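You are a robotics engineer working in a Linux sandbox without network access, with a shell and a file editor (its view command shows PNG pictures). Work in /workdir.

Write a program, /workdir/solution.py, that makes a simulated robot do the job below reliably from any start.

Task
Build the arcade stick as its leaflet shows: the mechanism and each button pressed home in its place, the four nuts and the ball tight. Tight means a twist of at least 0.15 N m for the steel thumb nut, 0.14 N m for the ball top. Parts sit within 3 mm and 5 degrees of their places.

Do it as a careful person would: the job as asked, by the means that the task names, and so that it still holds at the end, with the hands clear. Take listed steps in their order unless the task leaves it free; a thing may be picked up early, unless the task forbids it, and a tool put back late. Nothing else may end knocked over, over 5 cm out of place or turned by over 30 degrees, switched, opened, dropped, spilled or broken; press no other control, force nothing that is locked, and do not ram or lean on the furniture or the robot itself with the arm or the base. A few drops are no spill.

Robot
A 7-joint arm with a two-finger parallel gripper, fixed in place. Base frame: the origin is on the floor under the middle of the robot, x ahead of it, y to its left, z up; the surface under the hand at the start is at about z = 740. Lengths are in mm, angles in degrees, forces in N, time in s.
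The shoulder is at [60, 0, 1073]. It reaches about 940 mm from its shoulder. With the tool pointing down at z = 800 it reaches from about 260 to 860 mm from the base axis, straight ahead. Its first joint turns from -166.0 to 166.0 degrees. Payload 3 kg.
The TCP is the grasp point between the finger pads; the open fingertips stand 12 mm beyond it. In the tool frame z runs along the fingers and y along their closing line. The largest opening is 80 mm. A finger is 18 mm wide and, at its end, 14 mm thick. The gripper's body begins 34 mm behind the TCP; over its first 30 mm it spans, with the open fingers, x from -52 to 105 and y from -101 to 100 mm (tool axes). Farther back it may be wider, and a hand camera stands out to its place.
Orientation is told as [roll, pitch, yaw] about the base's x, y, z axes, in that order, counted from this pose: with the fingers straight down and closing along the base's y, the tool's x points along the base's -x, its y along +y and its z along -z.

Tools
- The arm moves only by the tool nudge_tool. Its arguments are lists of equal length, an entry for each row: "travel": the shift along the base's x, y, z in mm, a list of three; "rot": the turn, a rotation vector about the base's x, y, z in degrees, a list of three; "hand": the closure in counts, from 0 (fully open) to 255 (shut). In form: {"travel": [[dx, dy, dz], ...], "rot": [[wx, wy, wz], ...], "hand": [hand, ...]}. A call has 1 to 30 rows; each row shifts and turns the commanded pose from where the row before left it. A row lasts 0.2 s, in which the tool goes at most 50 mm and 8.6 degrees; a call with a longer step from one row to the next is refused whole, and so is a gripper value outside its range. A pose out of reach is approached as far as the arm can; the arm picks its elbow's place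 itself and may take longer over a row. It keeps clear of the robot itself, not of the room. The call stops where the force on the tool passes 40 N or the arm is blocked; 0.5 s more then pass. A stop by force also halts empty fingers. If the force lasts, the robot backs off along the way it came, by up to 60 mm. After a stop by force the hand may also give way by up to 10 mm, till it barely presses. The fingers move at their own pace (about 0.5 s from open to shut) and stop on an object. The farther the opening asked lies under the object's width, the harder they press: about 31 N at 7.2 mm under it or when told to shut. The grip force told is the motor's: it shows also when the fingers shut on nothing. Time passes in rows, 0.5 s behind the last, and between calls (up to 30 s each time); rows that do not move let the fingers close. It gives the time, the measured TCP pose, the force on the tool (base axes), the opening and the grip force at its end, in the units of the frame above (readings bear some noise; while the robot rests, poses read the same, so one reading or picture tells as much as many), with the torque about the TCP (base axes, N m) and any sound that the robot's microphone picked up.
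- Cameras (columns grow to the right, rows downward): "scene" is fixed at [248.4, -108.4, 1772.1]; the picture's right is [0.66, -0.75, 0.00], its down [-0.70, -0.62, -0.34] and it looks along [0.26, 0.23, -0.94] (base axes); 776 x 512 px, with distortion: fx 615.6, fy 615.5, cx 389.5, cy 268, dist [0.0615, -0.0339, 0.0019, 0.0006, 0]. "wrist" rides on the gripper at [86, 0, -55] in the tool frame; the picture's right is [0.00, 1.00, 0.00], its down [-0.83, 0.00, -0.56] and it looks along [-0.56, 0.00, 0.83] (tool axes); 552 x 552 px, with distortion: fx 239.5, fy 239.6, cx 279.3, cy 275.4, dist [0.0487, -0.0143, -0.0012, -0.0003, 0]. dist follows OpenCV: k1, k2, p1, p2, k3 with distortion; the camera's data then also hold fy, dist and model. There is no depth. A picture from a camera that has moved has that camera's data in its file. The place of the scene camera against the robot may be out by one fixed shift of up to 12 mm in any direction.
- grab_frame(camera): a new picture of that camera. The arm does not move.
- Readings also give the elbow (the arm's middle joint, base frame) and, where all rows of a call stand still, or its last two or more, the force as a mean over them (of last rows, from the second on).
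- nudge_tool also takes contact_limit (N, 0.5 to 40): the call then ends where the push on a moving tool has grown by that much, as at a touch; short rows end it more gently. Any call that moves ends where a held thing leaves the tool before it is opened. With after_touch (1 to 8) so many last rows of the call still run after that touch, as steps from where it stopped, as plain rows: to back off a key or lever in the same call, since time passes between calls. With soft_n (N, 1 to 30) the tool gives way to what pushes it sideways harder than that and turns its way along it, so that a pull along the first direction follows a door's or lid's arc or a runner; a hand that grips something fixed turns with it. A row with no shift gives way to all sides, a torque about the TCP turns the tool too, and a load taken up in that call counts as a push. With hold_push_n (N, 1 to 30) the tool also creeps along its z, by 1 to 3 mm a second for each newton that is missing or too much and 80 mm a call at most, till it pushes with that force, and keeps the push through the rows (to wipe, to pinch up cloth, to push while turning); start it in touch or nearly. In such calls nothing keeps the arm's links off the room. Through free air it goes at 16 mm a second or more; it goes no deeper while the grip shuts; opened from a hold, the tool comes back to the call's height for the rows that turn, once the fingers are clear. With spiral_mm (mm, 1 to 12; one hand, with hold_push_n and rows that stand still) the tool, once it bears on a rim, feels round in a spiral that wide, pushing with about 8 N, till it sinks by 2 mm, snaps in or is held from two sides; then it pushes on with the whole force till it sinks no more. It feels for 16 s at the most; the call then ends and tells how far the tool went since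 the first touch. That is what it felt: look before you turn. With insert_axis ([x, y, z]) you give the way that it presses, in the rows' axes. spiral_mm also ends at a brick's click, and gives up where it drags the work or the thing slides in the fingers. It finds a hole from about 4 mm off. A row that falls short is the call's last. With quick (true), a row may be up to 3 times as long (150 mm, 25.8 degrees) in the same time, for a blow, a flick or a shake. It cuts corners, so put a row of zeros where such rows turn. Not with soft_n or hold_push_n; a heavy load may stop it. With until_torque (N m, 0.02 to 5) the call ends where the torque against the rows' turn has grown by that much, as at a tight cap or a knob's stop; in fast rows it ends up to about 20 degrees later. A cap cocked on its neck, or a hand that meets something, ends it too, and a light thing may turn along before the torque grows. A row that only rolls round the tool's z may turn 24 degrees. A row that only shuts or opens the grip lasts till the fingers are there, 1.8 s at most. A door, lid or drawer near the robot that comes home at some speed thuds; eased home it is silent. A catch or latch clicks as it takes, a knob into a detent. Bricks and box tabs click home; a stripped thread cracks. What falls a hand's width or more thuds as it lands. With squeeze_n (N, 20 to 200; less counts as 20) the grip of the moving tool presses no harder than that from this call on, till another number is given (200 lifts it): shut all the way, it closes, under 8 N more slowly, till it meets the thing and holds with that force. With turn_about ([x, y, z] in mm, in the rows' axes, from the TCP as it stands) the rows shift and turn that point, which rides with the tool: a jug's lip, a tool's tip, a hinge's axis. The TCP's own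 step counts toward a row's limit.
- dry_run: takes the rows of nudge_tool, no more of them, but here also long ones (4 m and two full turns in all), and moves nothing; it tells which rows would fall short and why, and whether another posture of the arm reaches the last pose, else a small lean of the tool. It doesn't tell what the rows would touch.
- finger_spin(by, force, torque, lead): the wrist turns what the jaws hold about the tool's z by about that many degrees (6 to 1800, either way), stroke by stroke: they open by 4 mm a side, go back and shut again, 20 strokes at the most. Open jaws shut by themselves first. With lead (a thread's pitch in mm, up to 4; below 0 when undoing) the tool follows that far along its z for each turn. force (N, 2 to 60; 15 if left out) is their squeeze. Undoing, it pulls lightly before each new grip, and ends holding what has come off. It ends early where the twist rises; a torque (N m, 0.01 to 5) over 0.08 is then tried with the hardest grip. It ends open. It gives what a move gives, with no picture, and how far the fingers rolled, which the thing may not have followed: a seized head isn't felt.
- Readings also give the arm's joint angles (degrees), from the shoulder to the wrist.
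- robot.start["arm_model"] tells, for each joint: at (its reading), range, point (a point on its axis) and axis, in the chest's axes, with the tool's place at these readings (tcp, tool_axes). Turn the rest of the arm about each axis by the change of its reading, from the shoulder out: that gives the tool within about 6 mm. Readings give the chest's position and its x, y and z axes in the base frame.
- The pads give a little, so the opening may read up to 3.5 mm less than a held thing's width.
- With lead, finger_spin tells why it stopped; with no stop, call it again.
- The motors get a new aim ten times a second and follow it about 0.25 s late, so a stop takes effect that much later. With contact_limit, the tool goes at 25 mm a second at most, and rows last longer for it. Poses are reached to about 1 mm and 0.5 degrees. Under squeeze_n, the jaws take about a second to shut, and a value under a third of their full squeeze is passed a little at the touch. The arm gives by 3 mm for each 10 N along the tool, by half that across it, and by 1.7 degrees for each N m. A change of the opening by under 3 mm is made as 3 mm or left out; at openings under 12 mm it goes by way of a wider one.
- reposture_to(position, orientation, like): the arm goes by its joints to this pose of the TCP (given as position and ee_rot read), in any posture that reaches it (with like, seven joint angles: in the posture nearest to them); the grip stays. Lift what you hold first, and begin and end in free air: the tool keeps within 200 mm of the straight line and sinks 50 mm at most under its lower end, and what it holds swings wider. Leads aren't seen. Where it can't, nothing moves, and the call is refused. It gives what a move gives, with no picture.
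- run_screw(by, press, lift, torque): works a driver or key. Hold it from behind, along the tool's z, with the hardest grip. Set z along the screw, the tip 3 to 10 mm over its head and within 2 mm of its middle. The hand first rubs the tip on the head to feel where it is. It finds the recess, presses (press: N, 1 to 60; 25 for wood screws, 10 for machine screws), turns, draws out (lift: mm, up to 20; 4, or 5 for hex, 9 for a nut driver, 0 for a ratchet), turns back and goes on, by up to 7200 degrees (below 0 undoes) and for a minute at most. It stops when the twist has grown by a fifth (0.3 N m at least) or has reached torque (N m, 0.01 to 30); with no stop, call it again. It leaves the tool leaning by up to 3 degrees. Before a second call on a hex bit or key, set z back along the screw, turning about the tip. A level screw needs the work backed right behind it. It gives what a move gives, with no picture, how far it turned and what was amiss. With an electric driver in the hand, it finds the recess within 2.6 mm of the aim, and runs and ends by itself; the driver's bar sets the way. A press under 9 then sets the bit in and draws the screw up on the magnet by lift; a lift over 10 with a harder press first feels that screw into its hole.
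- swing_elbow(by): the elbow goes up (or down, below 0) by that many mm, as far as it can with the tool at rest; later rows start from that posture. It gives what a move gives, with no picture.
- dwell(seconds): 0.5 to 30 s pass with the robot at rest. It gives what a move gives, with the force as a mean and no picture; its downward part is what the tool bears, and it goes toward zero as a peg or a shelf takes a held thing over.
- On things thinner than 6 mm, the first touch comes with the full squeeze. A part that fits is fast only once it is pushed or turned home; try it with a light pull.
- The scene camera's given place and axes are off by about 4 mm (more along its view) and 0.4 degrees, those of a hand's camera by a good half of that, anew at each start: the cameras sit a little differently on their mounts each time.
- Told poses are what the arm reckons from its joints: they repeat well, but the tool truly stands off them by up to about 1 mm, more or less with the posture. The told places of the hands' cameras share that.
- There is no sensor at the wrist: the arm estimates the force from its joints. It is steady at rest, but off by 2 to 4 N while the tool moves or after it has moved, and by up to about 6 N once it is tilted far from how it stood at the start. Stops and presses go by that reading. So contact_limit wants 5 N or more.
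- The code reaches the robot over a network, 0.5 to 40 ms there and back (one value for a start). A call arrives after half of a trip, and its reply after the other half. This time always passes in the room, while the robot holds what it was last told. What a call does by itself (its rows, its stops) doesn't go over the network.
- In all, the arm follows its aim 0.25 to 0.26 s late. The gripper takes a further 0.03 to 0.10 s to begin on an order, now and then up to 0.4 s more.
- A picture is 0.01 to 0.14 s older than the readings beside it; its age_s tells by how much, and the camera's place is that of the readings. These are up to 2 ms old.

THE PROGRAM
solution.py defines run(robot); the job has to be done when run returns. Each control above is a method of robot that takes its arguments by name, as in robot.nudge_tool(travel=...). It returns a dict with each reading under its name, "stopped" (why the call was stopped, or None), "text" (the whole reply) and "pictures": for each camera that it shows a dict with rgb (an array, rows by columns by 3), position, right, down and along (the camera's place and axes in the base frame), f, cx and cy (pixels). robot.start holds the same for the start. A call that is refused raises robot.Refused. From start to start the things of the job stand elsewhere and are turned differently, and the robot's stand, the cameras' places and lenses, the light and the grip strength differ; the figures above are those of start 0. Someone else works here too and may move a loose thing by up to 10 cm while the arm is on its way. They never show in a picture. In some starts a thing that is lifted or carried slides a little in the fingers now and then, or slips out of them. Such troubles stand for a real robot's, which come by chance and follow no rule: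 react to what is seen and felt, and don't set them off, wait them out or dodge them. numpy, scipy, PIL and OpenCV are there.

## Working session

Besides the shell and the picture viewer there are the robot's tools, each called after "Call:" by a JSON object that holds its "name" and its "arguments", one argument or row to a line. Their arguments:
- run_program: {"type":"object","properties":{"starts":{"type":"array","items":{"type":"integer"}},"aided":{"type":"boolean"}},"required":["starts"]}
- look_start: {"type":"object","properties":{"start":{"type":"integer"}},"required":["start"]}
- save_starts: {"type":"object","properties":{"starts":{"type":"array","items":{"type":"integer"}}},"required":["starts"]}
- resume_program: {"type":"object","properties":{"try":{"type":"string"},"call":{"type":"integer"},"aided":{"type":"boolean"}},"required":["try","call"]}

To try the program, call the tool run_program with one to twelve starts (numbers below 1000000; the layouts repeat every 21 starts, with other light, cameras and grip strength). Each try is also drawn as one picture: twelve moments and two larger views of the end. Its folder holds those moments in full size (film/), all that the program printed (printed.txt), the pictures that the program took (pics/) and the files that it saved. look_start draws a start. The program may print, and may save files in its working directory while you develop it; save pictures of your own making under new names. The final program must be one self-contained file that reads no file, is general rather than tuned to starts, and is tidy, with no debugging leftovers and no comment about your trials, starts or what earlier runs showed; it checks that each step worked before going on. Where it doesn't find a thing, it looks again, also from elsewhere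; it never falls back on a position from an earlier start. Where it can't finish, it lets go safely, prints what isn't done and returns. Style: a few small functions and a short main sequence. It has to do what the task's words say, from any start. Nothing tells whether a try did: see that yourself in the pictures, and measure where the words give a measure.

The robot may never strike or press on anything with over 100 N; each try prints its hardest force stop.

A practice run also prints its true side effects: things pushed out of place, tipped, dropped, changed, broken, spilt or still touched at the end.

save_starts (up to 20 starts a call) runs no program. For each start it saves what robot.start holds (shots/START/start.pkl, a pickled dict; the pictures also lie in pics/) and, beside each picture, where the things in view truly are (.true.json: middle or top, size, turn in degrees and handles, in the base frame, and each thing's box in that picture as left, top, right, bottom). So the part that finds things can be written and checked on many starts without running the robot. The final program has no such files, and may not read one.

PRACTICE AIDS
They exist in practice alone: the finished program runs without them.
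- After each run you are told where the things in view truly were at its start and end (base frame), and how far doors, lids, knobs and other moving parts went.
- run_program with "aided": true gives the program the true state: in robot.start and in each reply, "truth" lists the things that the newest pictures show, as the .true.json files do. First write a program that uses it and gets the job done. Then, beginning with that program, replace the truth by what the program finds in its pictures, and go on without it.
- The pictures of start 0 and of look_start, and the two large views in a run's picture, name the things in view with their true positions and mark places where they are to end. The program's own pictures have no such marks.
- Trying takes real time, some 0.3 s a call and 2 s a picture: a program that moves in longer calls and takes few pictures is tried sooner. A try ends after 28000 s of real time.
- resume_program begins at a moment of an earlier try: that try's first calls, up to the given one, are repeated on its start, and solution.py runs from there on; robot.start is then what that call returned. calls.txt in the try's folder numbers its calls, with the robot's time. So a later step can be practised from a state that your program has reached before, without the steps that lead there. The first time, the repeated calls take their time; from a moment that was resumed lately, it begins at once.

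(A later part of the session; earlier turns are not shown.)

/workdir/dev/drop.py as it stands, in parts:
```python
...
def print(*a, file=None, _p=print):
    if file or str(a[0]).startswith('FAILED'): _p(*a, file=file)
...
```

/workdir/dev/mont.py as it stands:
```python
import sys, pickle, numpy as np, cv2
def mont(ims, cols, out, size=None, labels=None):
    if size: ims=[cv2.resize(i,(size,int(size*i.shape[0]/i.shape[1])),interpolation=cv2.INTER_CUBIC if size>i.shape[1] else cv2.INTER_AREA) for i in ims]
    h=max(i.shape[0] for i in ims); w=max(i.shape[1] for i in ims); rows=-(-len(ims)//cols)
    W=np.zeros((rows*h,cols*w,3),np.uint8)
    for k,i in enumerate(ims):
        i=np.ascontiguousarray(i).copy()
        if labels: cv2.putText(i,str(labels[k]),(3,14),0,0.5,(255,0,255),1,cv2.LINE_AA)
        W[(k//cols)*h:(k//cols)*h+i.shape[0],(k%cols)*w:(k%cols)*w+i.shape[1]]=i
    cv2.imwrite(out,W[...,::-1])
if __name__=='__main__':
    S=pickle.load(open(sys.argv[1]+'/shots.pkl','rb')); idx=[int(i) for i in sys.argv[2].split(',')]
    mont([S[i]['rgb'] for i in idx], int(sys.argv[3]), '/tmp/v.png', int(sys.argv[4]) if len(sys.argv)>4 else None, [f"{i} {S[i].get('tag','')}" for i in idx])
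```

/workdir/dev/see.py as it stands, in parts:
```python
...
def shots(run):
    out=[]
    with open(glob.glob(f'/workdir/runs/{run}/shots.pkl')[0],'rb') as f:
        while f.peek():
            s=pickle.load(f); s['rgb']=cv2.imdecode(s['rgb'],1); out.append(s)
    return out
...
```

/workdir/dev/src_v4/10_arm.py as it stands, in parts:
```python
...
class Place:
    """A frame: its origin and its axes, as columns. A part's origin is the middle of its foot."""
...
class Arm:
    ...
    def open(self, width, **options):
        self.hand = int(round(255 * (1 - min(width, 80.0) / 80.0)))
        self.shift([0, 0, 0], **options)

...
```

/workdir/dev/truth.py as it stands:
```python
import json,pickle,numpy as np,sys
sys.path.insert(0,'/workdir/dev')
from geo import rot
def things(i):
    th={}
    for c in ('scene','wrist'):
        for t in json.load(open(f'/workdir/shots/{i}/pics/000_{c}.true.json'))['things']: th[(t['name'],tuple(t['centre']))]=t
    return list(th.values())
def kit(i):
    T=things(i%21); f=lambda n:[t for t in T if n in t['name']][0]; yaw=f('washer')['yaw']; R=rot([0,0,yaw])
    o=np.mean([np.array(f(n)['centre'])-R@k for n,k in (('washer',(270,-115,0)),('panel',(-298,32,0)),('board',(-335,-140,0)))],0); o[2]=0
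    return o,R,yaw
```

```bash
cd /workdir; sed -n '/^62[6-9] /,/^645 /p' runs/044_start5/calls.log | cut -c1-150; echo; sed -n '/^81[0-2] /,/^832 /p' runs/043_start5/calls.log | cut -c1-130; for d in runs/044_start*; do echo -n "${d:9} "; stat -c %y $d/log.txt | cut -c12-19; done | tr '\n' ' '; cat > /tmp/a.py <<'E'
exec(open('/workdir/dev/see.py').read()); exec(open('/workdir/dev/data.py').read())
S=shots('044_start5'); T=[s for s in S if s['tag']=='17']
print([(n,p,Place(p,a).tilt) for n,p,a in T[3]['loose'] if 'ball' in n]); print([s['pose'].round() for s in T[:8]])
mont([s['rgb'] for s in T[2:5]],3,'/tmp/v.png')
E
python3 /tmp/a.py
```

```text
626 1323.0 nudge 16  [ 515.8 -122.1  137. ] [0.2, -0.3, 124.0] w 59.5 F [-0.9 -0.8 -0.4] M [-0.16, 0.06, -0.05] 
627 1324.9 repos 0  [ 516.1 -122.   137.2] [0.2, -0.2, -175.8] w 59.5 F [-0.5 -0.2  0. ] M [-0.09, 0.07, 0.03] 
628 1326.3 nudge 4  [ 514.5 -122.5   46.8] [-0.1, 0.2, -176.0] w 59.5 F [ 0.3 -0.4  0.3] M [0.08, -0.01, 0.01] 
630 1327.5 nudge 3  [ 520.5 -183.5   80.3] [-0.2, 0.2, 180.0] w 59.5 F [ 0.3 -0.1 -0.1] M [-0.02, 0.13, -0.05] 
631 1330.3 repos 0  [ 519.7 -184.1   79.9] [0.0, 0.0, 93.9] w 59.5 F [-0.9 -0.6  0.4] M [0.01, -0.14, -0.04] 
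632 1331.0 nudge 1  [ 520.1 -184.8   48.2] [0.0, 0.0, 94.0] w 59.5 F [-0.3 -0.7  1.7] M [-0.1, 0.04, 0.14] 
634 1332.3 nudge 3  [ 457.6 -187.8   79.7] [-0.1, -0.1, 98.4] w 59.5 F [ 0.6 -0.9 -0.1] M [0.11, 0.0, 0.23] 
635 1335.2 repos 0  [ 457.9 -188.8   79.8] [-0.1, 0.1, 4.1] w 59.5 F [-0.9 -0.4 -0.9] M [-0.25, -0.17, -0.11] 
636 1336.2 nudge 1  [ 457.4 -187.2   55.5] [0.1, 0.1, 4.3] w 59.5 F [-0.9 -1.6  3.4] M [0.1, 0.06, 0.14] stopped in row 1: the force on the tool passe
637 1337.5 nudge 1 {'squeeze_n': 200} [ 457.2 -187.3   55.4] [0.3, 0.1, 4.3] w 65.4 F [-0.4 -0.7  0. ] M [-0.01, 0.02, 0.11] 
638 1339.5 nudge 7 {'contact_limit': 15} [ 457.4 -187.2   80.2] [-0.1, 0.5, 4.3] w 65.4 F [-0.2 -1.3  0.5] M [-0.03, -0.05, -0.09] 
639 1343.6 nudge 17  [-69.9  -4.7 137.1] [-0.1, -0.1, 57.6] w 65.4 F [-0.2 -1.1 -0.4] M [-0.01, -0.15, 0.12] 
640 1345.5 repos 0  [-69.6  -4.1 137.1] [0.0, 0.0, -2.6] w 65.4 F [-0.8  0.1  1.7] M [-0.13, 0.04, -0.02] 
642 1350.6 repos 0  [-70.   -4.1 136.7] [0.0, 0.1, 177.5] w 65.4 F [ 0.   0.6 -0.2] M [-0.01, 0.09, -0.21] 
644 1352.3 nudge 1  [-69.8  -3.9 136.7] [0.0, 0.1, 177.5] w 59.5 F [ 0.1  0.5 -0.3] M [0.01, 0.09, -0.19] 
645 1356.1 nudge 16  [ 516.4 -122.2  137.2] [0.0, -0.2, 124.1] w 59.5 F [-0.6 -0.1  0.9] M [-0.18, -0.09, 0.02] 

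810 1833.2 nudge 1  [-70.1  -4.1 148.4] [-0.1, -0.1, -2.4] w 60.2 F [-1.5 -0.6  1.2] M [-0.16, -0.07, 0.06] 
811 1836.5 nudge 13  [ 399.3 -126.5  148.9] [0.2, 0.2, -82.5] w 60.2 F [ 0.1 -0.8  1. ] M [-0.12, 0.16, 0.06] 
812 1837.9 repos 0  [ 400.2 -126.9  149.3] [0.0, 0.2, -82.0] w 60.2 F [-1.  -0.8  0.7] M [-0.01, 0.16, -0.03] 
813 1839.2 nudge 4  [ 398.5 -126.3   60.7] [0.1, -0.2, -82.5] w 60.2 F [ 0.1  0.1 -0.6] M [-0.01, 0.15, 0.16] 
815 1840.5 nudge 3  [ 408.6 -188.5   85.6] [-0.1, 0.1, -86.5] w 60.2 F [-2.3  1.4  1.7] M [-0.13, -0.11, 0.08] 
816 1843.4 repos 0  [ 408.7 -188.4   85.5] [0.0, 0.2, 7.9] w 60.2 F [-1.   0.   0.4] M [-0.06, 0.22, -0.05] 
817 1844.1 nudge 1  [ 407.4 -188.3   61.5] [0.3, -0.3, 7.8] w 60.2 F [-0.3 -1.   0.9] M [-0.04, -0.01, -0.02] 
819 1845.4 nudge 3  [ 469.7 -180.    77. ] [-0.2, 0.5, 3.6] w 60.2 F [1.  0.3 1.1] M [-0.03, 0.01, -0.1] 
820 1848.3 repos 0  [ 469.8 -179.8   76.9] [0.1, 0.1, 97.9] w 60.2 F [-0.2  0.2  0. ] M [-0.02, 0.04, 0.03] 
821 1849.0 nudge 1  [ 469.9 -180.1   61.2] [-0.1, -0.1, 97.8] w 60.2 F [-0.4 -1.4  0.4] M [-0.01, 0.07, -0.05] 
823 1850.3 nudge 3  [ 461.8 -118.4   76.9] [0.1, 0.0, 102.0] w 60.2 F [ 0.5 -0.5  0.2] M [-0.11, 0.19, 0.05] 
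824 1853.1 repos 0  [ 461.6 -118.4   76.8] [-0.2, -0.1, -172.1] w 60.2 F [-0.8 -1.2  0.4] M [-0.04, -0.05, -0.01] 
825 1853.8 nudge 1  [ 461.4 -118.1   61.3] [0.2, 0.2, -172.2] w 60.2 F [-0.6 -0.7  0.6] M [-0.08, -0.01, -0.04] 
827 1856.2 nudge 1 {'squeeze_n': 200} [ 461.4 -118.4   61.3] [0.2, 0.2, -172.2] w 47.3 F [-0.5 -0.6  0.3] M [-0.09, 0.0, -0.05] 
828 1857.1 nudge 2  [ 433.8 -153.1   80.3] [0.1, 0.1, -172.3] w 47.3 F [-1.3  0.4 -0.4] M [-0.39, 0.09, -0.01] 
829 1860.9 repos 0  [ 434.2 -153.5   80.1] [0.1, -0.1, 60.2] w 47.3 F [-0.6 -0.8  0. ] M [0.04, -0.04, -0.13] 
830 1861.8 nudge 1  [ 433.7 -153.6   64. ] [-0.3, 0.1, 60.3] w 47.3 F [-0.7 -0.6  0.7] M [0.1, 0.05, 0.16] 
832 1864.4 nudge 10 {'contact_limit': 8} [ 435.2 -152.8   29.5] [0.2, 0.0, 60.3] w 47.3 F [-0.3 -0.4  0. ] M [-0.04, 0.08, 0.29] 
start12 06:24:09 start13 06:29:37 start14 06:15:34 start15 07:59:23 start16 06:27:33 start2 06:19:48 start3 06:27:41 start4 06:25:03 start5 06:11:58 start6 07:43:25 start8 06:28:45 start9 06:40:03 [('ball top', array([ 486.72, -155.22,   -2.94]), np.float64(0.15718807649203914))]
[array([-69.,  -4., 137.,   0.,  -0.,  42.]), array([-70.,  -4., 137.,   0.,   0., 222.]), array([ 515., -123.,   47.,   -0.,    0.,  229.]), array([ 520., -185.,   48.,    0.,    0.,  139.]), array([-70.,  -4., 137.,   0.,   0.,  42.]), array([-70.,  -4., 137.,   0.,   0., 222.]), array([ 516., -122.,   47.,   -0.,    0.,  229.]), array([ 520., -184.,   48.,    0.,   -0.,  139.])]
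```

```bash
cd /workdir; awk '/^step 17 /{p=1} p' runs/044_start9/log.txt | grep "heard\|lowered\|spin \[\|TROUBLE\|DONE\|follow\|wring\|push" | sed -e "s/ *~ \(nudge_tool\|finger_spin\) \['heard: \(.*\)'\]/<\2>/" | cut -c1-125 | sed -n 4,52p; echo; for d in runs/044_start*; do echo -n "${d:9} "; awk '/^step 17 /{p=1} p' $d/log.txt | grep "heard\|lowered\|spin \[\|TROUBLE\|DONE\|follow" | sed -e "s/ *~ \(nudge_tool\|finger_spin\) \['heard: \(.*\)'\]/<\2>/" -e 's/ *lowered \([-0-9.]*\) \(\[[^]]*\]\).*/L\1\2/' -e 's/ *spin \(\[[^]]*\]\).*/S/' -e 's/ *push.*/P/' -e 's/ *follow [0-9.]* \(\[[^]]*\]\).*/F\1/' -e 's/ *TROUBLE.*/T/'| cut -c1-30 | head -22 | tr '\n' ' '; echo; done
```

```text
  follow 0.9 [0.3 0.1 0.6] 0.0
<pop>
   lowered 3.9 [0.1 0.2] [-1.4, 0.4, 1.9] False
<snap>
<pop>
   spin [-68.8  -3.8 117.5] heard: pop | fingers rolled: 350.0 | strokes: 3 | stopped: it has come off its thread and is stil
<snap>
   wring 0.41 0.38 = 0.03 [-70.1  -4.1 115.2]
<pop>
   spin [-69.3  -4.3 117.1] heard: pop | fingers rolled: 570.0 | strokes: 5 | stopped: it has come off its thread and is stil
<snap>
   wring 0.12 0.09 = 0.03 [-70.   -3.7 115.2]
<pop>
   spin [-69.6  -4.2 117.6] heard: pop | fingers rolled: 436.0 | strokes: 5 | stopped: it has come off its thread and is stil
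   wring 0.45 0.13 = 0.32 [-69.8  -4.6 115.1]
  TROUBLE the mechanism came out of its clips [-69.4  -4.7 136.   -0.1  -0.2 285.8]  33.2
<snap>
   push [-70.2  -3.6 115.8] [-1.3, 2.0, 21.9] heard: snap
  follow 0.89 [ 0.  -0.2  0.4] 0.0
<pop>
   lowered 4.0 [ 0.3 -0.1] [-2.4, 1.6, 0.5] False
  TROUBLE the mechanism came out of its clips [-69.6  -3.9 136.   -0.1  -0.1 286. ]  33.2
<snap>
   push [-69.9  -3.7 115.8] [-1.6, 1.9, 21.6] heard: snap
  follow 0.88 [0.  0.2 0.7] 0.0
   lowered 4.8 [ 0.4 -0.2] [-0.8, 4.0, 1.0] False
<pop>
   spin [-69.4  -3.8 116.7] heard: pop | fingers rolled: 350.0 | strokes: 4 | stopped: it has come off its thread and is stil
   wring 0.2 0.2 = 0.0 [-69.7  -4.  114.9]
   spin [-70.1  -5.  116.7] fingers rolled: 1050.0 | strokes: 7 0.0
   wring 0.55 0.3 = 0.25 [-69.3  -3.7 115.4]
   spin [-70.7  -3.9 118. ] fingers rolled: 1.0 | strokes: 2 | stopped: the twist at the wrist rose to the torque asked for 0
   wring 0.5 0.13 = 0.37 [-69.8  -3.9 115.1]
  TROUBLE the mechanism came out of its clips [-69.9  -4.  135.2   0.    0.2 286.1]  33.2
<snap>
   push [-70.2  -3.4 116.1] [-0.6, 1.3, 22.1] heard: snap
  follow 0.87 [-0.3  0.3  0.3] 0.0
<pop>
   lowered 4.1 [-0.1  0.2] [-1.4, 0.3, -0.1] False
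  TROUBLE the mechanism came out of its clips [-70.4  -4.3 136.2   0.1   0.2 286. ]  32.9
<snap>
   push [-70.2  -3.8 115.7] [-2.0, -1.2, 22.1] heard: snap
  follow 0.84 [-0.2  0.7  0.7] 0.0
   lowered 5.5 [-0.2 -0.1] [-0.6, 0.2, 4.0] False
<pop>
   push [-71.9  -3.4 120.3] [-0.6, 1.8, 5.1] the tool went since the first touch: [-0.7, 1.5, 0.2] | heard: pop
   lowered 5.4 [-1.7  0.8] [-1.2, -0.5, 10.2] False
  TROUBLE the mechanism came out of its clips [-70.1  -4.3 156.9   0.    0.3 286. ]  42.5
  TROUBLE the mechanism came out of its clips [-69.7  -3.2 135.4   0.    0.  285.9]  32.9

start12 F[ 0.1 -0.1 -0.3] <thud> T F[-0.5  0.5  0.2] <pop> L6.6[ 0.1 -0.3] L7.4[ 0.9 -0.8] L5.8[ 2.4 -1.9] T <snap> P F[-0.   0.1  0. ] <pop> L4.8[ 0.2 -0.3] <snap> S S DONE 768 1761.2 snap 
start13 F[-0.6 -0.1  0.3] <thud> T F[0.1 0.1 0.4] L5.9[0.1 0.4] <pop> P L5.8[0.6 1. ] T <snap> P F[ 0.2 -0.2  0.1] <pop> L4.4[-0.3 -0. ] <snap> S S DONE 723 1675.9 snap 
start14 F[-0.1  0.3 -0.1] T F[-0.  -0.3  0.1] <pop> L3.5[-0.3 -0.1] <snap> S S DONE 705 1603.1 snap 
start15 F[-0.1  0.5 -0. ] <thud> T F[ 0.4  0.2 -0.2] <pop> L3.8[ 0.4 -0.2] <snap> <pop> S <snap> S <pop> <snap> S DONE 1748 4794.8 snap 
start16 <snap> P F[-0.3 -0.2  0.4] T F[-0.4  0.   0.5] L4.6[0.5 0.1] <pop> S <snap> <pop> S <snap> S DONE 714 1650.0 snap 
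start2 <snap> P F[0.7 0.3 0.1] <thud> T F[0.  0.1 0.3] L3.9[ 0.2 -0.3] S S DONE 664 1476.4 snap 
start3 F[ 0.5 -0.5 -0. ] T F[-0.2 -0.3  0.1] <pop> L4.4[-0.5 -0.1] <snap> S S DONE 747 1704.0 snap 
start4 F[0.8 0.1 0.5] T F[-0.2 -0.5 -0.1] L3.9[ 0.1 -0.1] S S DONE 662 1611.6 snap 
start5 F[ 0.5 -0.1  0.6] T F[-0.3 -0.2  0.4] T F[0.3 0.3 0.6] T F[-0.4 -0.2  0.4] T F[0.2 0.5 0.7] T F[ 0.1 -0.1  0.6] T F[-0.3 -0.2  0.5] T DONE 752 1537.2 snap 
start6 F[ 0.3  0.4 -0.1] T F[-0.1 -0.6 -0.5] T F[-0.2  0.3 -0.5] T F[ 0.1 -0.3 -0.7] T F[ 0.4  0.  -0.5] T F[-0.4  0.2 -0.8] T F[ 0.3 -0.1 -0.8] T DONE 1856 4959.5 snap 
start8 F[0.1 0.4 0.1] <thud> T F[ 0.  -0.1  0.3] <pop> L4.2[0.6 0.6] <snap> S S DONE 852 1838.3 snap 
start9 F[-0.1 -1.1  0.4] <thud> T F[0.3 0.1 0.6] <pop> L3.9[0.1 0.2] <snap> <pop> S <snap> <pop> S <snap> <pop> S T <snap> P F[ 0.  -0.2  0.4] <pop> L4.0[ 0.3 -0.1] T 
```

```bash
cd /workdir; for s in 2 12 9 14 15 5 6; do echo "== $s"; awk '/^step flip/{p=1} /^step 15/{p=0} p' runs/044_start$s/log.txt | grep "take\|set down\|TROUBLE\|at seat\|lowered\|SLID" | sed -e 's/array//' -e 's/ az[-0-9]* yaw[-0-9.]*//' | cut -c1-125 | head -13; done
```

```text
== 2
  lie take [  28.3 -144.7   21.7] T180.0 [  28.3 -144.7   24.7    0.    -0.    90. ]
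   set down 180 [ 180.  -160.    24.8    0.     0.1   90. ]
  lie take [ 179.7 -159.4   21.7] T180.0 [ 179.7 -159.4   24.7    0.    -0.   120. ]
   set down 180 [ 180. -160.   25.    0.    0.   75.]
  lie take [ 179.7 -160.3   21.7] T180.0 [ 179.7 -160.3   24.7    0.     0.   120. ]
   set down 180 [ 180.  -159.3   24.6    0.     0.2   90. ]
  take thumb nut [ 180.  -160.7   10.7] T0.0 (([ 180. , -160.7,   25.7,    0. ,   -0. ,  120. ]), 32, -106)
   lowered 5.2 [0.4 0. ] [0.1, -0.4, -1.0] True
  at seat 0.97 [ 0.1 -0.1  0.2] 0.1 -0.0
== 12
  lie take [  27.8 -145.1   21.7] T180.0 [  27.8 -145.1   24.7    0.     0.    90. ]
   set down 180 [  40.  -159.7   25.2    0.    -0.2   90. ]
  lie take [  40.7 -159.6   21.7] T180.0 [  40.7 -159.6   24.7    0.    -0.    90. ]
   set down 180 [  40.  -160.1   25.     0.    -0.1   90. ]
  lie take [  40.2 -160.2   21.7] T180.0 [  40.2 -160.2   24.7    0.    -0.    90. ]
   set down 180 [  40.  -159.8   25.2    0.    -0.1   90. ]
  take thumb nut [  40.  -159.9   10.7] T0.0 (([  40. , -159.9,   25.7,   -0. ,    0. ,  105. ]), 32, -106)
   lowered 9.0 [-0.3  0.1] [-1.9, -0.5, 0.1] True
   lowered 8.8 [-0.4  0. ] [-0.5, 1.0, 0.1] True
   lowered 8.9 [ 1.  -1.4] [-0.8, -2.0, -0.4] True
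  TROUBLE the thumb nut did not go into its seat [117.1  69.4  90.7  -0.7  -1.1 134.2] stopped in row 4: the force on the too
   set down 0 [  60.  -140.2   25.5    0.    -0.    90. ]
  take thumb nut [  60.2 -139.1   10.7] T0.0 (([  60.2, -139.1,   25.7,    0. ,    0. ,   90. ]), 32, -105)
== 9
  lie take [   0.7 -128.    21.7] T180.0 [   0.7 -128.    24.7    0.    -0.    90. ]
  take thumb nut [ 109.2 -130.2   10.7] T0.0 (([ 109.2, -130.2,   25.7,   -0. ,   -0. ,  105. ]), 32, -102)
   lowered 5.3 [-0.2  0.4] [0.8, 2.2, 0.8] True
  at seat 0.98 [-0.  -0.2  0.6] 1.5 0.0
== 14
  lie take [ -82.7 -145.6   21.7] T180.0 [ -82.7 -145.6   24.7    0.    -0.    90. ]
   set down 180 [ -80.  -159.7   24.4    0.     0.1   90. ]
  lie take [ -80.3 -160.1   21.7] T180.0 [ -80.3 -160.1   24.7    0.    -0.    90. ]
   set down 180 [ -80.  -160.    24.4    0.     0.3   90. ]
  lie take [ -80.6 -160.    21.7] T180.0 [ -80.6 -160.    24.7    0.    -0.    90. ]
   set down 180 [ -80.  -160.2   24.     0.     0.3   90. ]
  take thumb nut [ -79.9 -160.8   10.7] T0.0 (([ -79.9, -160.8,   25.7,   -0. ,   -0. ,  105. ]), 32, -105)
   lowered 5.6 [ 0.2 -0.2] [1.4, 3.5, 0.7] True
  at seat 0.96 [ 0.6 -1.   1.7] 2.7 -0.0
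== 15
  lie take [  27.6 -145.1   21.7] T180.0 [  27.6 -145.1   24.7    0.    -0.    90. ]
   set down 180 [ -80.  -170.1   24.3    0.     0.2   60. ]
  lie take [ -79.8 -169.9   21.7] T180.0 [ -79.8 -169.9   24.7    0.     0.   105. ]
   set down 180 [ -79.9 -169.8   25.1    0.    -0.1   60. ]
  lie take [ -80.5 -170.4   21.7] T180.0 [ -80.5 -170.4   24.7    0.     0.   105. ]
   set down 180 [ -80.  -170.    24.9    0.     0.1  105. ]
  take thumb nut [ -80.6 -170.    10.7] T0.0 (([ -80.6, -170. ,   25.7,   -0. ,    0. ,  105. ]), 32, -105)
   lowered 4.9 [-0.  0.] [0.6, 0.5, 2.4] True
  at seat 0.98 [-0.2 -0.1  0.9] 0.3 0.0
== 5
  lie take [ -28.7 -144.9   21.7] T180.0 [ -28.7 -144.9   24.7    0.    -0.    90. ]
   set down 180 [-139.7 -169.8   24.7    0.    -0.2   30. ]
  lie take [-140.7 -169.9   21.7] T180.0 [-140.7 -169.9   24.7    0.     0.  -150. ]
   set down 180 [-140.  -170.2   24.     0.    -0.1  105. ]
  lie take [-138.8 -169.6   21.7] T180.0 [-138.8 -169.6   24.7    0.     0.  -150. ]
   set down 180 [-140.  -170.    24.4    0.     0.2  285. ]
  take thumb nut [-140.4 -169.9   10.7] T0.0 (([-140.4, -169.9,   25.7,    0. ,   -0. , -150. ]), 32, -105)
   lowered 5.3 [ 0.1 -0.2] [0.3, -0.2, -1.1] True
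  at seat 0.97 [-0.2 -0.   0.5] 1.0 -0.0
== 6
  lie take [  28.  -145.    21.7] T180.0 [  28.  -145.    24.7    0.     0.    90. ]
   set down 180 [-140.2 -169.2   24.6    0.    -0.2  105. ]
  lie take [-139.4 -169.    21.7] T180.0 [-139.4 -169.    24.7    0.     0.   105. ]
   set down 180 [-139.8 -169.9   24.5    0.     0.1   30. ]
  lie take [-140.2 -170.4   21.7] T180.0 [-140.2 -170.4   24.7    0.     0.   105. ]
   set down 180 [-140.  -169.9   24.5    0.    -0.1  105. ]
  take thumb nut [-139.3 -168.7   10.7] T0.0 (([-139.3, -168.7,   25.7,   -0. ,   -0. ,  105. ]), 32, -105)
   lowered 5.0 [0.1 0.1] [1.3, -0.5, 1.4] True
  at seat 0.96 [0.3 0.3 0.6] 0.5 -0.0
```

```bash
cd /workdir
ls -d runs/03[2-9]* runs/04[01]*; for d in runs/03[6-9]_*; do echo "== $d"; cat $d/log.txt 2>/dev/null | cut -c1-150 | head -24; done
```

```text
runs/032_start1
runs/033_start1
runs/034_start1
runs/035_start1
runs/036_start1
runs/037_start23
runs/038_start23
runs/039_start23
runs/040_start1
runs/041_start0
runs/041_start11
runs/041_start19
runs/041_start3
runs/041_start6
== runs/036_start1
== runs/037_start23
== runs/038_start23
   set down 0 [ -80.  -150.    29.2    0.     0.    90. ]
== runs/039_start23
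   set down 0 [ -80.  -150.    29.2    0.     0.    90. ]
   set down 0 [ -80.4 -151.4   25.5    0.    -0.8   90. ]
   touch 3.1
   push [-70.9  -3.1 115.4] [-8.3, -4.7, 21.2] heard: snap
   push [-70.1  -2.8 115.4] [-7.7, -4.9, 20.9] heard: snap
   push [-70.6  -3.4 115.3] [-8.2, -3.8, 21.8] heard: snap
```

```bash
cd /workdir; ls dev dev/src; wc -l dev/src/*.py; cat dev/build.sh; cat dev/ed.py
```

```text
dev:
base.py
build.sh
data.py
drop.py
ed.py
exp.py
geo.py
mont.py
rec.py
see.py
slid.py
src
src_v1
src_v2
src_v3
src_v4
state.py
survey.py
t.py
truth.py
tune.py
why.sh

dev/src:
10_arm.py
20_room.py
30_shapes.py
35_parts.py
40_sight.py
50_bench.py
60_finding.py
70_handling.py
80_job.py
99_dev.py
  244 dev/src/10_arm.py
   62 dev/src/20_room.py
  114 dev/src/30_shapes.py
  131 dev/src/35_parts.py
  144 dev/src/40_sight.py
  213 dev/src/50_bench.py
  224 dev/src/60_finding.py
  292 dev/src/70_handling.py
  232 dev/src/80_job.py
   17 dev/src/99_dev.py
 1673 total
#!/bin/bash
# usage: build.sh [test file]  (a test file overrides run)
cd /workdir; cat dev/src/*.py > solution.py; for f in "$@"; do cat $f >> solution.py; done; python3 -m py_compile solution.py
def sub(f, a, b):
    f='/workdir/dev/src/'+f; s=open(f).read(); assert s.count(a)==1, (f,a,s.count(a)); open(f,'w').write(s.replace(a,b))
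def between(f, a, b, new):
    f='/workdir/dev/src/'+f; s=open(f).read(); i=s.index(a); j=s.index(b,i+1) if b else len(s); open(f,'w').write(s[:i]+new+s[j:])
```

```bash
cd /workdir; cat dev/src/10_arm.py dev/src/20_room.py
```

```text
import re
from collections import Counter, namedtuple
from contextlib import suppress
from dataclasses import dataclass
from itertools import islice, product

import cv2
import numpy as np
from scipy.optimize import linear_sum_assignment
from scipy.spatial.transform import Rotation

UP = np.array([0.0, 0.0, 1.0])


class Failed(Exception):
    """A step could not be done."""


class OutOfReach(Failed):
    """The arm fell short of a pose."""


def turn(vector):
    return Rotation.from_rotvec(vector, degrees=True).as_matrix()


def heading(angle):
    return np.array([np.cos(np.radians(angle)), np.sin(np.radians(angle)), 0.0])


def bearing(vector):
    return np.degrees(np.arctan2(vector[1], vector[0]))


def wrap(angle):
    return (angle + 180.0) % 360.0 - 180.0


def pose_at(point, yaw, pitch=0.0, roll=0.0):
    """A tool pose [x, y, z, roll, pitch, yaw]. The camera trails the heading yaw; pitch > 0 raises it."""
    return np.array([*point, roll, pitch, yaw], float)


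def tool_axes(pose):
    return Rotation.from_euler("yxz", pose[[4, 3, 5]], degrees=True).as_matrix() * [-1.0, 1.0, -1.0]


def raised(pose, height):
    return pose + [0, 0, height, 0, 0, 0]


class Place:
    """A frame: its origin and its axes, as columns. A part's origin is the middle of its foot."""

    def __init__(self, point, axes=np.eye(3)):
        self.point, self.axes = np.array(point, float), axes

    def __matmul__(self, other):
        return Place(self.at(other.point), self.axes @ other.axes)

    def at(self, points):
        return self.point + np.asarray(points) @ self.axes.T

    def inverse(self):
        return Place(-self.point @ self.axes, self.axes.T)

    def moved(self, change, pivot):
        spin = turn(change[3:6])
        return Place(pivot + change[:3] + spin @ (self.point - pivot), spin @ self.axes)

    def tilted_to(self, tilt, pivot):
        """The frame turned about a level line through the pivot till it has this tilt."""
        hinge = heading(bearing(self.axes[:, 2]) + 90)
        return self.moved(np.r_[0, 0, 0, (tilt - self.tilt) * hinge], pivot)

    @property
    def tilt(self):
        return np.degrees(np.arccos(np.clip(self.axes[2, 2], -1, 1)))

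    @property
    def yaw(self):
        return bearing(self.axes[:, 0])


def tool_place(pose):
    return Place(pose[:3], tool_axes(pose))


def tool_pose(place):
    pitch, roll, yaw = Rotation.from_matrix(place.axes * [-1.0, 1.0, -1.0]).as_euler("yxz", degrees=True)
    return pose_at(place.point, yaw, pitch, roll)


class Kinematics:
    """Tells whether the arm reaches a pose (base frame) with room left in its joints."""

    def __init__(self, start):
        model, chest = start["arm_model"], np.array(start["chest position"])
        self.zero = np.array(model["at"])
        self.low, self.high = np.array(model["range"]).T
        self.low[3] = 33.0      # with the elbow any straighter, the arm is as good as stretched
        self.points, self.axes = np.array(model["point"]) + chest, np.array(model["axis"])
        self.tcp, self.tool = np.array(model["tcp"]) + chest, np.array(model["tool_axes"]).T

    def forward(self, joints):
        spin, shift, points, axes = np.eye(3), np.zeros(3), [], []
        steps = turn(self.axes * (joints - self.zero)[:, None])
        for point, axis, step in zip(self.points, self.axes, steps):
            points.append(spin @ point + shift)
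            axes.append(spin @ axis)
            spin, shift = spin @ step, shift + spin @ (point - step @ point)
        return spin @ self.tcp + shift, spin @ self.tool, np.array(points), np.array(axes)

    def solve(self, pose):
        """Joint angles, their least distance from a limit, and the wrist's place."""
        side = bearing(pose[:2] - self.points[0, :2])
        joints = np.array([side, 25.0, 0.0, 115.0, 0.0, 40.0, side - pose[5]])
        for share in (0, 0, 0, 0.2, 0.4, 0.6, 0.8, 1, 1, 1, 1, 1, 1, 1):
            tcp, tool, points, axes = self.forward(joints)
            wanted = tool_axes(pose * [1, 1, 1, share, share, 1])
            error = np.r_[pose[:3] - tcp, 300 * Rotation.from_matrix(wanted @ tool.T).as_rotvec()]
            jacobian = np.vstack([np.cross(axes, tcp - points).T, 300 * axes.T])
            step = np.degrees(jacobian.T @ np.linalg.solve(jacobian @ jacobian.T + 200 * np.eye(6), error))
            joints = joints + step * min(1.0, 30 / (np.abs(step).max() + 1e-9))
            joints[3] = max(joints[3], self.low[3] + (20 if share < 1 else 0))
        room = min((joints - self.low).min(), (self.high - joints).min())
        return joints, (room if np.linalg.norm(error) < 2 else -90.0), points[5]


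class Arm:
    """The robot's controls, with all poses in a frame that lies on the table."""

    def __init__(self, robot):
        self.robot, self.kinematics = robot, Kinematics(robot.start)
        self.origin, self.angle = np.array([0.0, 0.0, 740.0]), 0.0
        self.hand, self.clip = 0, None      # the closure asked for, and the last sound of a clip: snap or pop
        self.note(robot.start)

    def note(self, reply):
        self.reply = reply
        self.clip = [self.clip, *re.findall(r"snap|pop", "".join(re.findall(r"heard:.*", reply.get("text", ""))))][-1]
        self.pitch, self.roll, yaw = Rotation.from_euler("xyz", reply["ee_rot"], degrees=True).as_euler("yxz", True)
        rough = bearing(reply["position"]) - reply["joint angles"][6]
        self.base_yaw = rough + wrap(yaw - rough)
        return reply

    @property
    def frame(self):
        return turn(self.angle * UP)

    @property
    def table(self):
        return Place(self.origin, self.frame)

    @property
    def pose(self):
        point = (np.array(self.reply["position"]) - self.origin) @ self.frame
        return np.r_[point, self.roll, self.pitch, self.base_yaw - self.angle]

    @property
    def width(self):
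        return self.reply["width"]

    def is_at(self, pose):
        return np.linalg.norm((self.pose - pose)[:3]) < 2.5 and np.abs(self.pose - pose)[3:].max() < 2

    def in_base(self, pose):
        return np.r_[self.origin + self.frame @ pose[:3], pose[3:5], pose[5] + self.angle]

    def easy_yaw(self, point):
        """The yaw that leaves the last joint in the middle of its range."""
        return bearing(self.origin + self.frame @ point[:3]) - self.angle + 45.0

    def unwound(self, pose):
        middle = self.easy_yaw(pose)
        return np.r_[pose[:5], middle + wrap(pose[5] - middle)]

    def reach(self, pose):
        _, room, wrist = self.kinematics.solve(self.in_base(pose))
        return room, (wrist - self.origin) @ self.frame

    def rows(self, travel, rot, **options):
        """Runs rows; True where none of them was stopped."""
        travel, rot = np.array(travel) @ self.frame.T, np.array(rot) @ self.frame.T
        for i in range(0, len(travel), 30):
            part = slice(i, i + 30)
            self.note(self.robot.nudge_tool(travel=travel[part].tolist(), rot=rot[part].tolist(),
                                            hand=[self.hand] * len(travel[part]), **options))
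            if self.reply["stopped"]:
                return False
        return True

    def move(self, *poses, step=45.0, **options):
        """Straight lines through the poses, easing into and out of each."""
        path = [self.pose]
        for goal in poses:
            start, change = path[-1], goal - path[-1]
            length = max(np.linalg.norm(change[:3]) / step, np.linalg.norm(change[3:]) / 8.0)
            if np.abs(change).max() < 1 and goal is not poses[-1]:
                continue
            count = int(np.ceil(length)) + (2 if length > 1.5 and step > 10 else 0)
            weights = np.ones(max(count, 1))
            if count > np.ceil(length):
                weights[[0, -1]] = 0.35
            path += [start + change * share for share in np.cumsum(weights) / weights.sum()]
        axes = [tool_axes(pose) for pose in path]
        rot = [Rotation.from_matrix(b @ a.T).as_rotvec(degrees=True) for a, b in zip(axes, axes[1:])]
        return self.rows(np.diff(np.array(path)[:, :3], axis=0), rot, **options)

    def shift(self, vector, step=20.0, **options):
        count = max(1, int(np.ceil(np.linalg.norm(vector) / step)))
        return self.rows([np.array(vector) / count] * count, np.zeros((count, 3)), **options)

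    def settle(self, pose, within=0.4):
        """Takes up the last fraction of a millimetre."""
        for _ in range(4):
            error = pose - self.pose
            if np.linalg.norm(error[:2]) < within and abs(error[2]) < 2 * within and np.abs(error[3:]).max() < 0.4:
                return
            self.move(self.pose + (0.8 if np.abs(error).max() < 1.5 else 1.0) * error)

    def drift(self, pose):
        """How far the joints are from the usual posture at this upright pose, and how far the hand would stray on the way."""
        pose, joints = self.in_base(pose), np.array(self.reply["joint angles"])
        usual = self.kinematics.solve(pose)[0]
        tcp, tool, _, _ = self.kinematics.forward((usual + joints) / 2)
        return np.abs(usual - joints).max(), np.linalg.norm(tcp - pose[:3]) + 110 * np.hypot(*tool[:2, 2])

    def swivel(self, pose):
        """Turns the upright tool on the spot, and goes back to the usual posture as it does."""
        pose = self.in_base(pose)
        joints, room, _ = self.kinematics.solve(pose)
        if room > 0:
            with suppress(self.robot.Refused):
                self.note(self.robot.reposture_to(position=pose[:3].tolist(), orientation=[0.0, 0.0, wrap(pose[5])],
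                                                  like=joints.tolist()))

    def open(self, width, **options):
        self.hand = int(round(255 * (1 - min(width, 80.0) / 80.0)))
        self.shift([0, 0, 0], **options)

    def shut(self, squeeze=200):
        self.open(0.0, squeeze_n=squeeze)
        return self.width


# Heights above the table and places in the kit's frame: origin under the middle of the case,
# x along the case to the right, y towards the leaflet.
MAT, FLOOR, RIM, TOP = 10.7, 19.5, 63.0, 67.0
FRONT, WALL = -230.0, 660.0     # the table's front edge, and the wall at its right end
STUDS = [(116, 71), (-116, 71), (116, -71), (-116, -71)]
STICK = (-70, -4)
BUTTON_HOLES = [("green", 6, -30), ("red", 44, -22), ("yellow", 82, -26), ("red", 6, 10), ("yellow", 44, 18),
                ("blue", 82, 14), ("white", 0, 58), ("white", 38, 58)]


def box_points(low, high, gap=9.0):
    grids = [np.linspace(a, b, max(2, int(np.ceil((b - a) / gap)) + 1)) for a, b in zip(low, high)]
    points = np.stack(np.meshgrid(*grids), -1).reshape(-1, 3)
    return points[((points == low) | (points == high)).any(1)]


HAND = np.vstack([
    box_points((-20, -102, -60), (20, 102, -34), 13), box_points((-22, -102, -100), (22, 102, -70), 22),
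    box_points((-52, -46, -90), (-31, 46, -55), 16), box_points((-48, -48, -200), (48, 48, -105), 24),
    box_points((-13, -13, -26), (13, 13, 0), 13) @ turn([0, 34, 0]) + [87, 0, -56]])


def finger_points(width):
    one = np.vstack([box_points((-9, 0, -8), (9, 14, 12), 7), box_points((-10, 8, -22), (10, 22, -8), 10),
                     box_points((-10, 10, -34), (10, 27, -22), 10)]) + [0, width / 2, 0]
    return np.vstack([one, one * [1, -1, 1]])


def block(x, y, half_x, half_y, top, angle=0.0, radius=0.0, lean=0.0):
    """An obstacle that stands on the table: a rectangle grown by a radius. It may lean towards y, by so much of its height."""
    return np.array([x, y, half_x, half_y, top, angle, radius, lean], float)


def post(x, y, radius, top):
    return block(x, y, 0, 0, top, radius=radius)


GROUND = [block(0, 0, 3000, 3000, 0), block(-2.5, -35, 433, 165, MAT), block(293, 27, 118, 54, 21),
          block(0, 0, 130, 85, FLOOR)]
STRAYS = block(0, 0, 3000, 3000, 55)     # as high as a loose part that someone may have moved anywhere
FIXTURES = [*[block(0, y, 130, 5, RIM) for y in (-80.5, 80.5)], *[block(x, 0, 5, 85, RIM) for x in (-125.5, 125.5)],
            *[block(x, y, 13, 13, RIM) for x, y in STUDS], *[post(x, y, 3, 74) for x, y in STUDS],
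            post(-70, -40, 3, 30), post(-70, 32, 3, 30), post(14, 0, 6, 33), post(82, 0, 6, 33),
            post(200, -115, 4, 26), post(270, -115, 9, 23), post(270, -115, 5, 32), post(345, -115, 3, 19),
            block(-203, 32, 12, 80, 35), block(-393, 32, 12, 80, 35), block(-335, -140, 30, 20, 23)]


def beside(points, blocks):
    """For each block and point: how far the point is outside the block's ground plan."""
    x, y, half_x, half_y, _, angle, radius, lean = np.array(blocks).T[:, :, None]
    dx, dy = points[:, 0] - x, points[:, 1] - y - lean * points[:, 2]
    c, s = np.cos(np.radians(angle)), np.sin(np.radians(angle))
    u, v = np.abs(c * dx + s * dy) - half_x, np.abs(c * dy - s * dx) - half_y
    return np.hypot(np.maximum(u, 0), np.maximum(v, 0)) + np.minimum(np.maximum(u, v), 0) - radius


def gaps(points, blocks):
    """Each point's distance from the nearest obstacle."""
    aside, above = beside(points, blocks), points[:, 2] - np.array(blocks)[:, 4:5]
    return (np.hypot(np.maximum(aside, 0), np.maximum(above, 0)) + np.minimum(np.maximum(aside, above), 0)).min(0)
```

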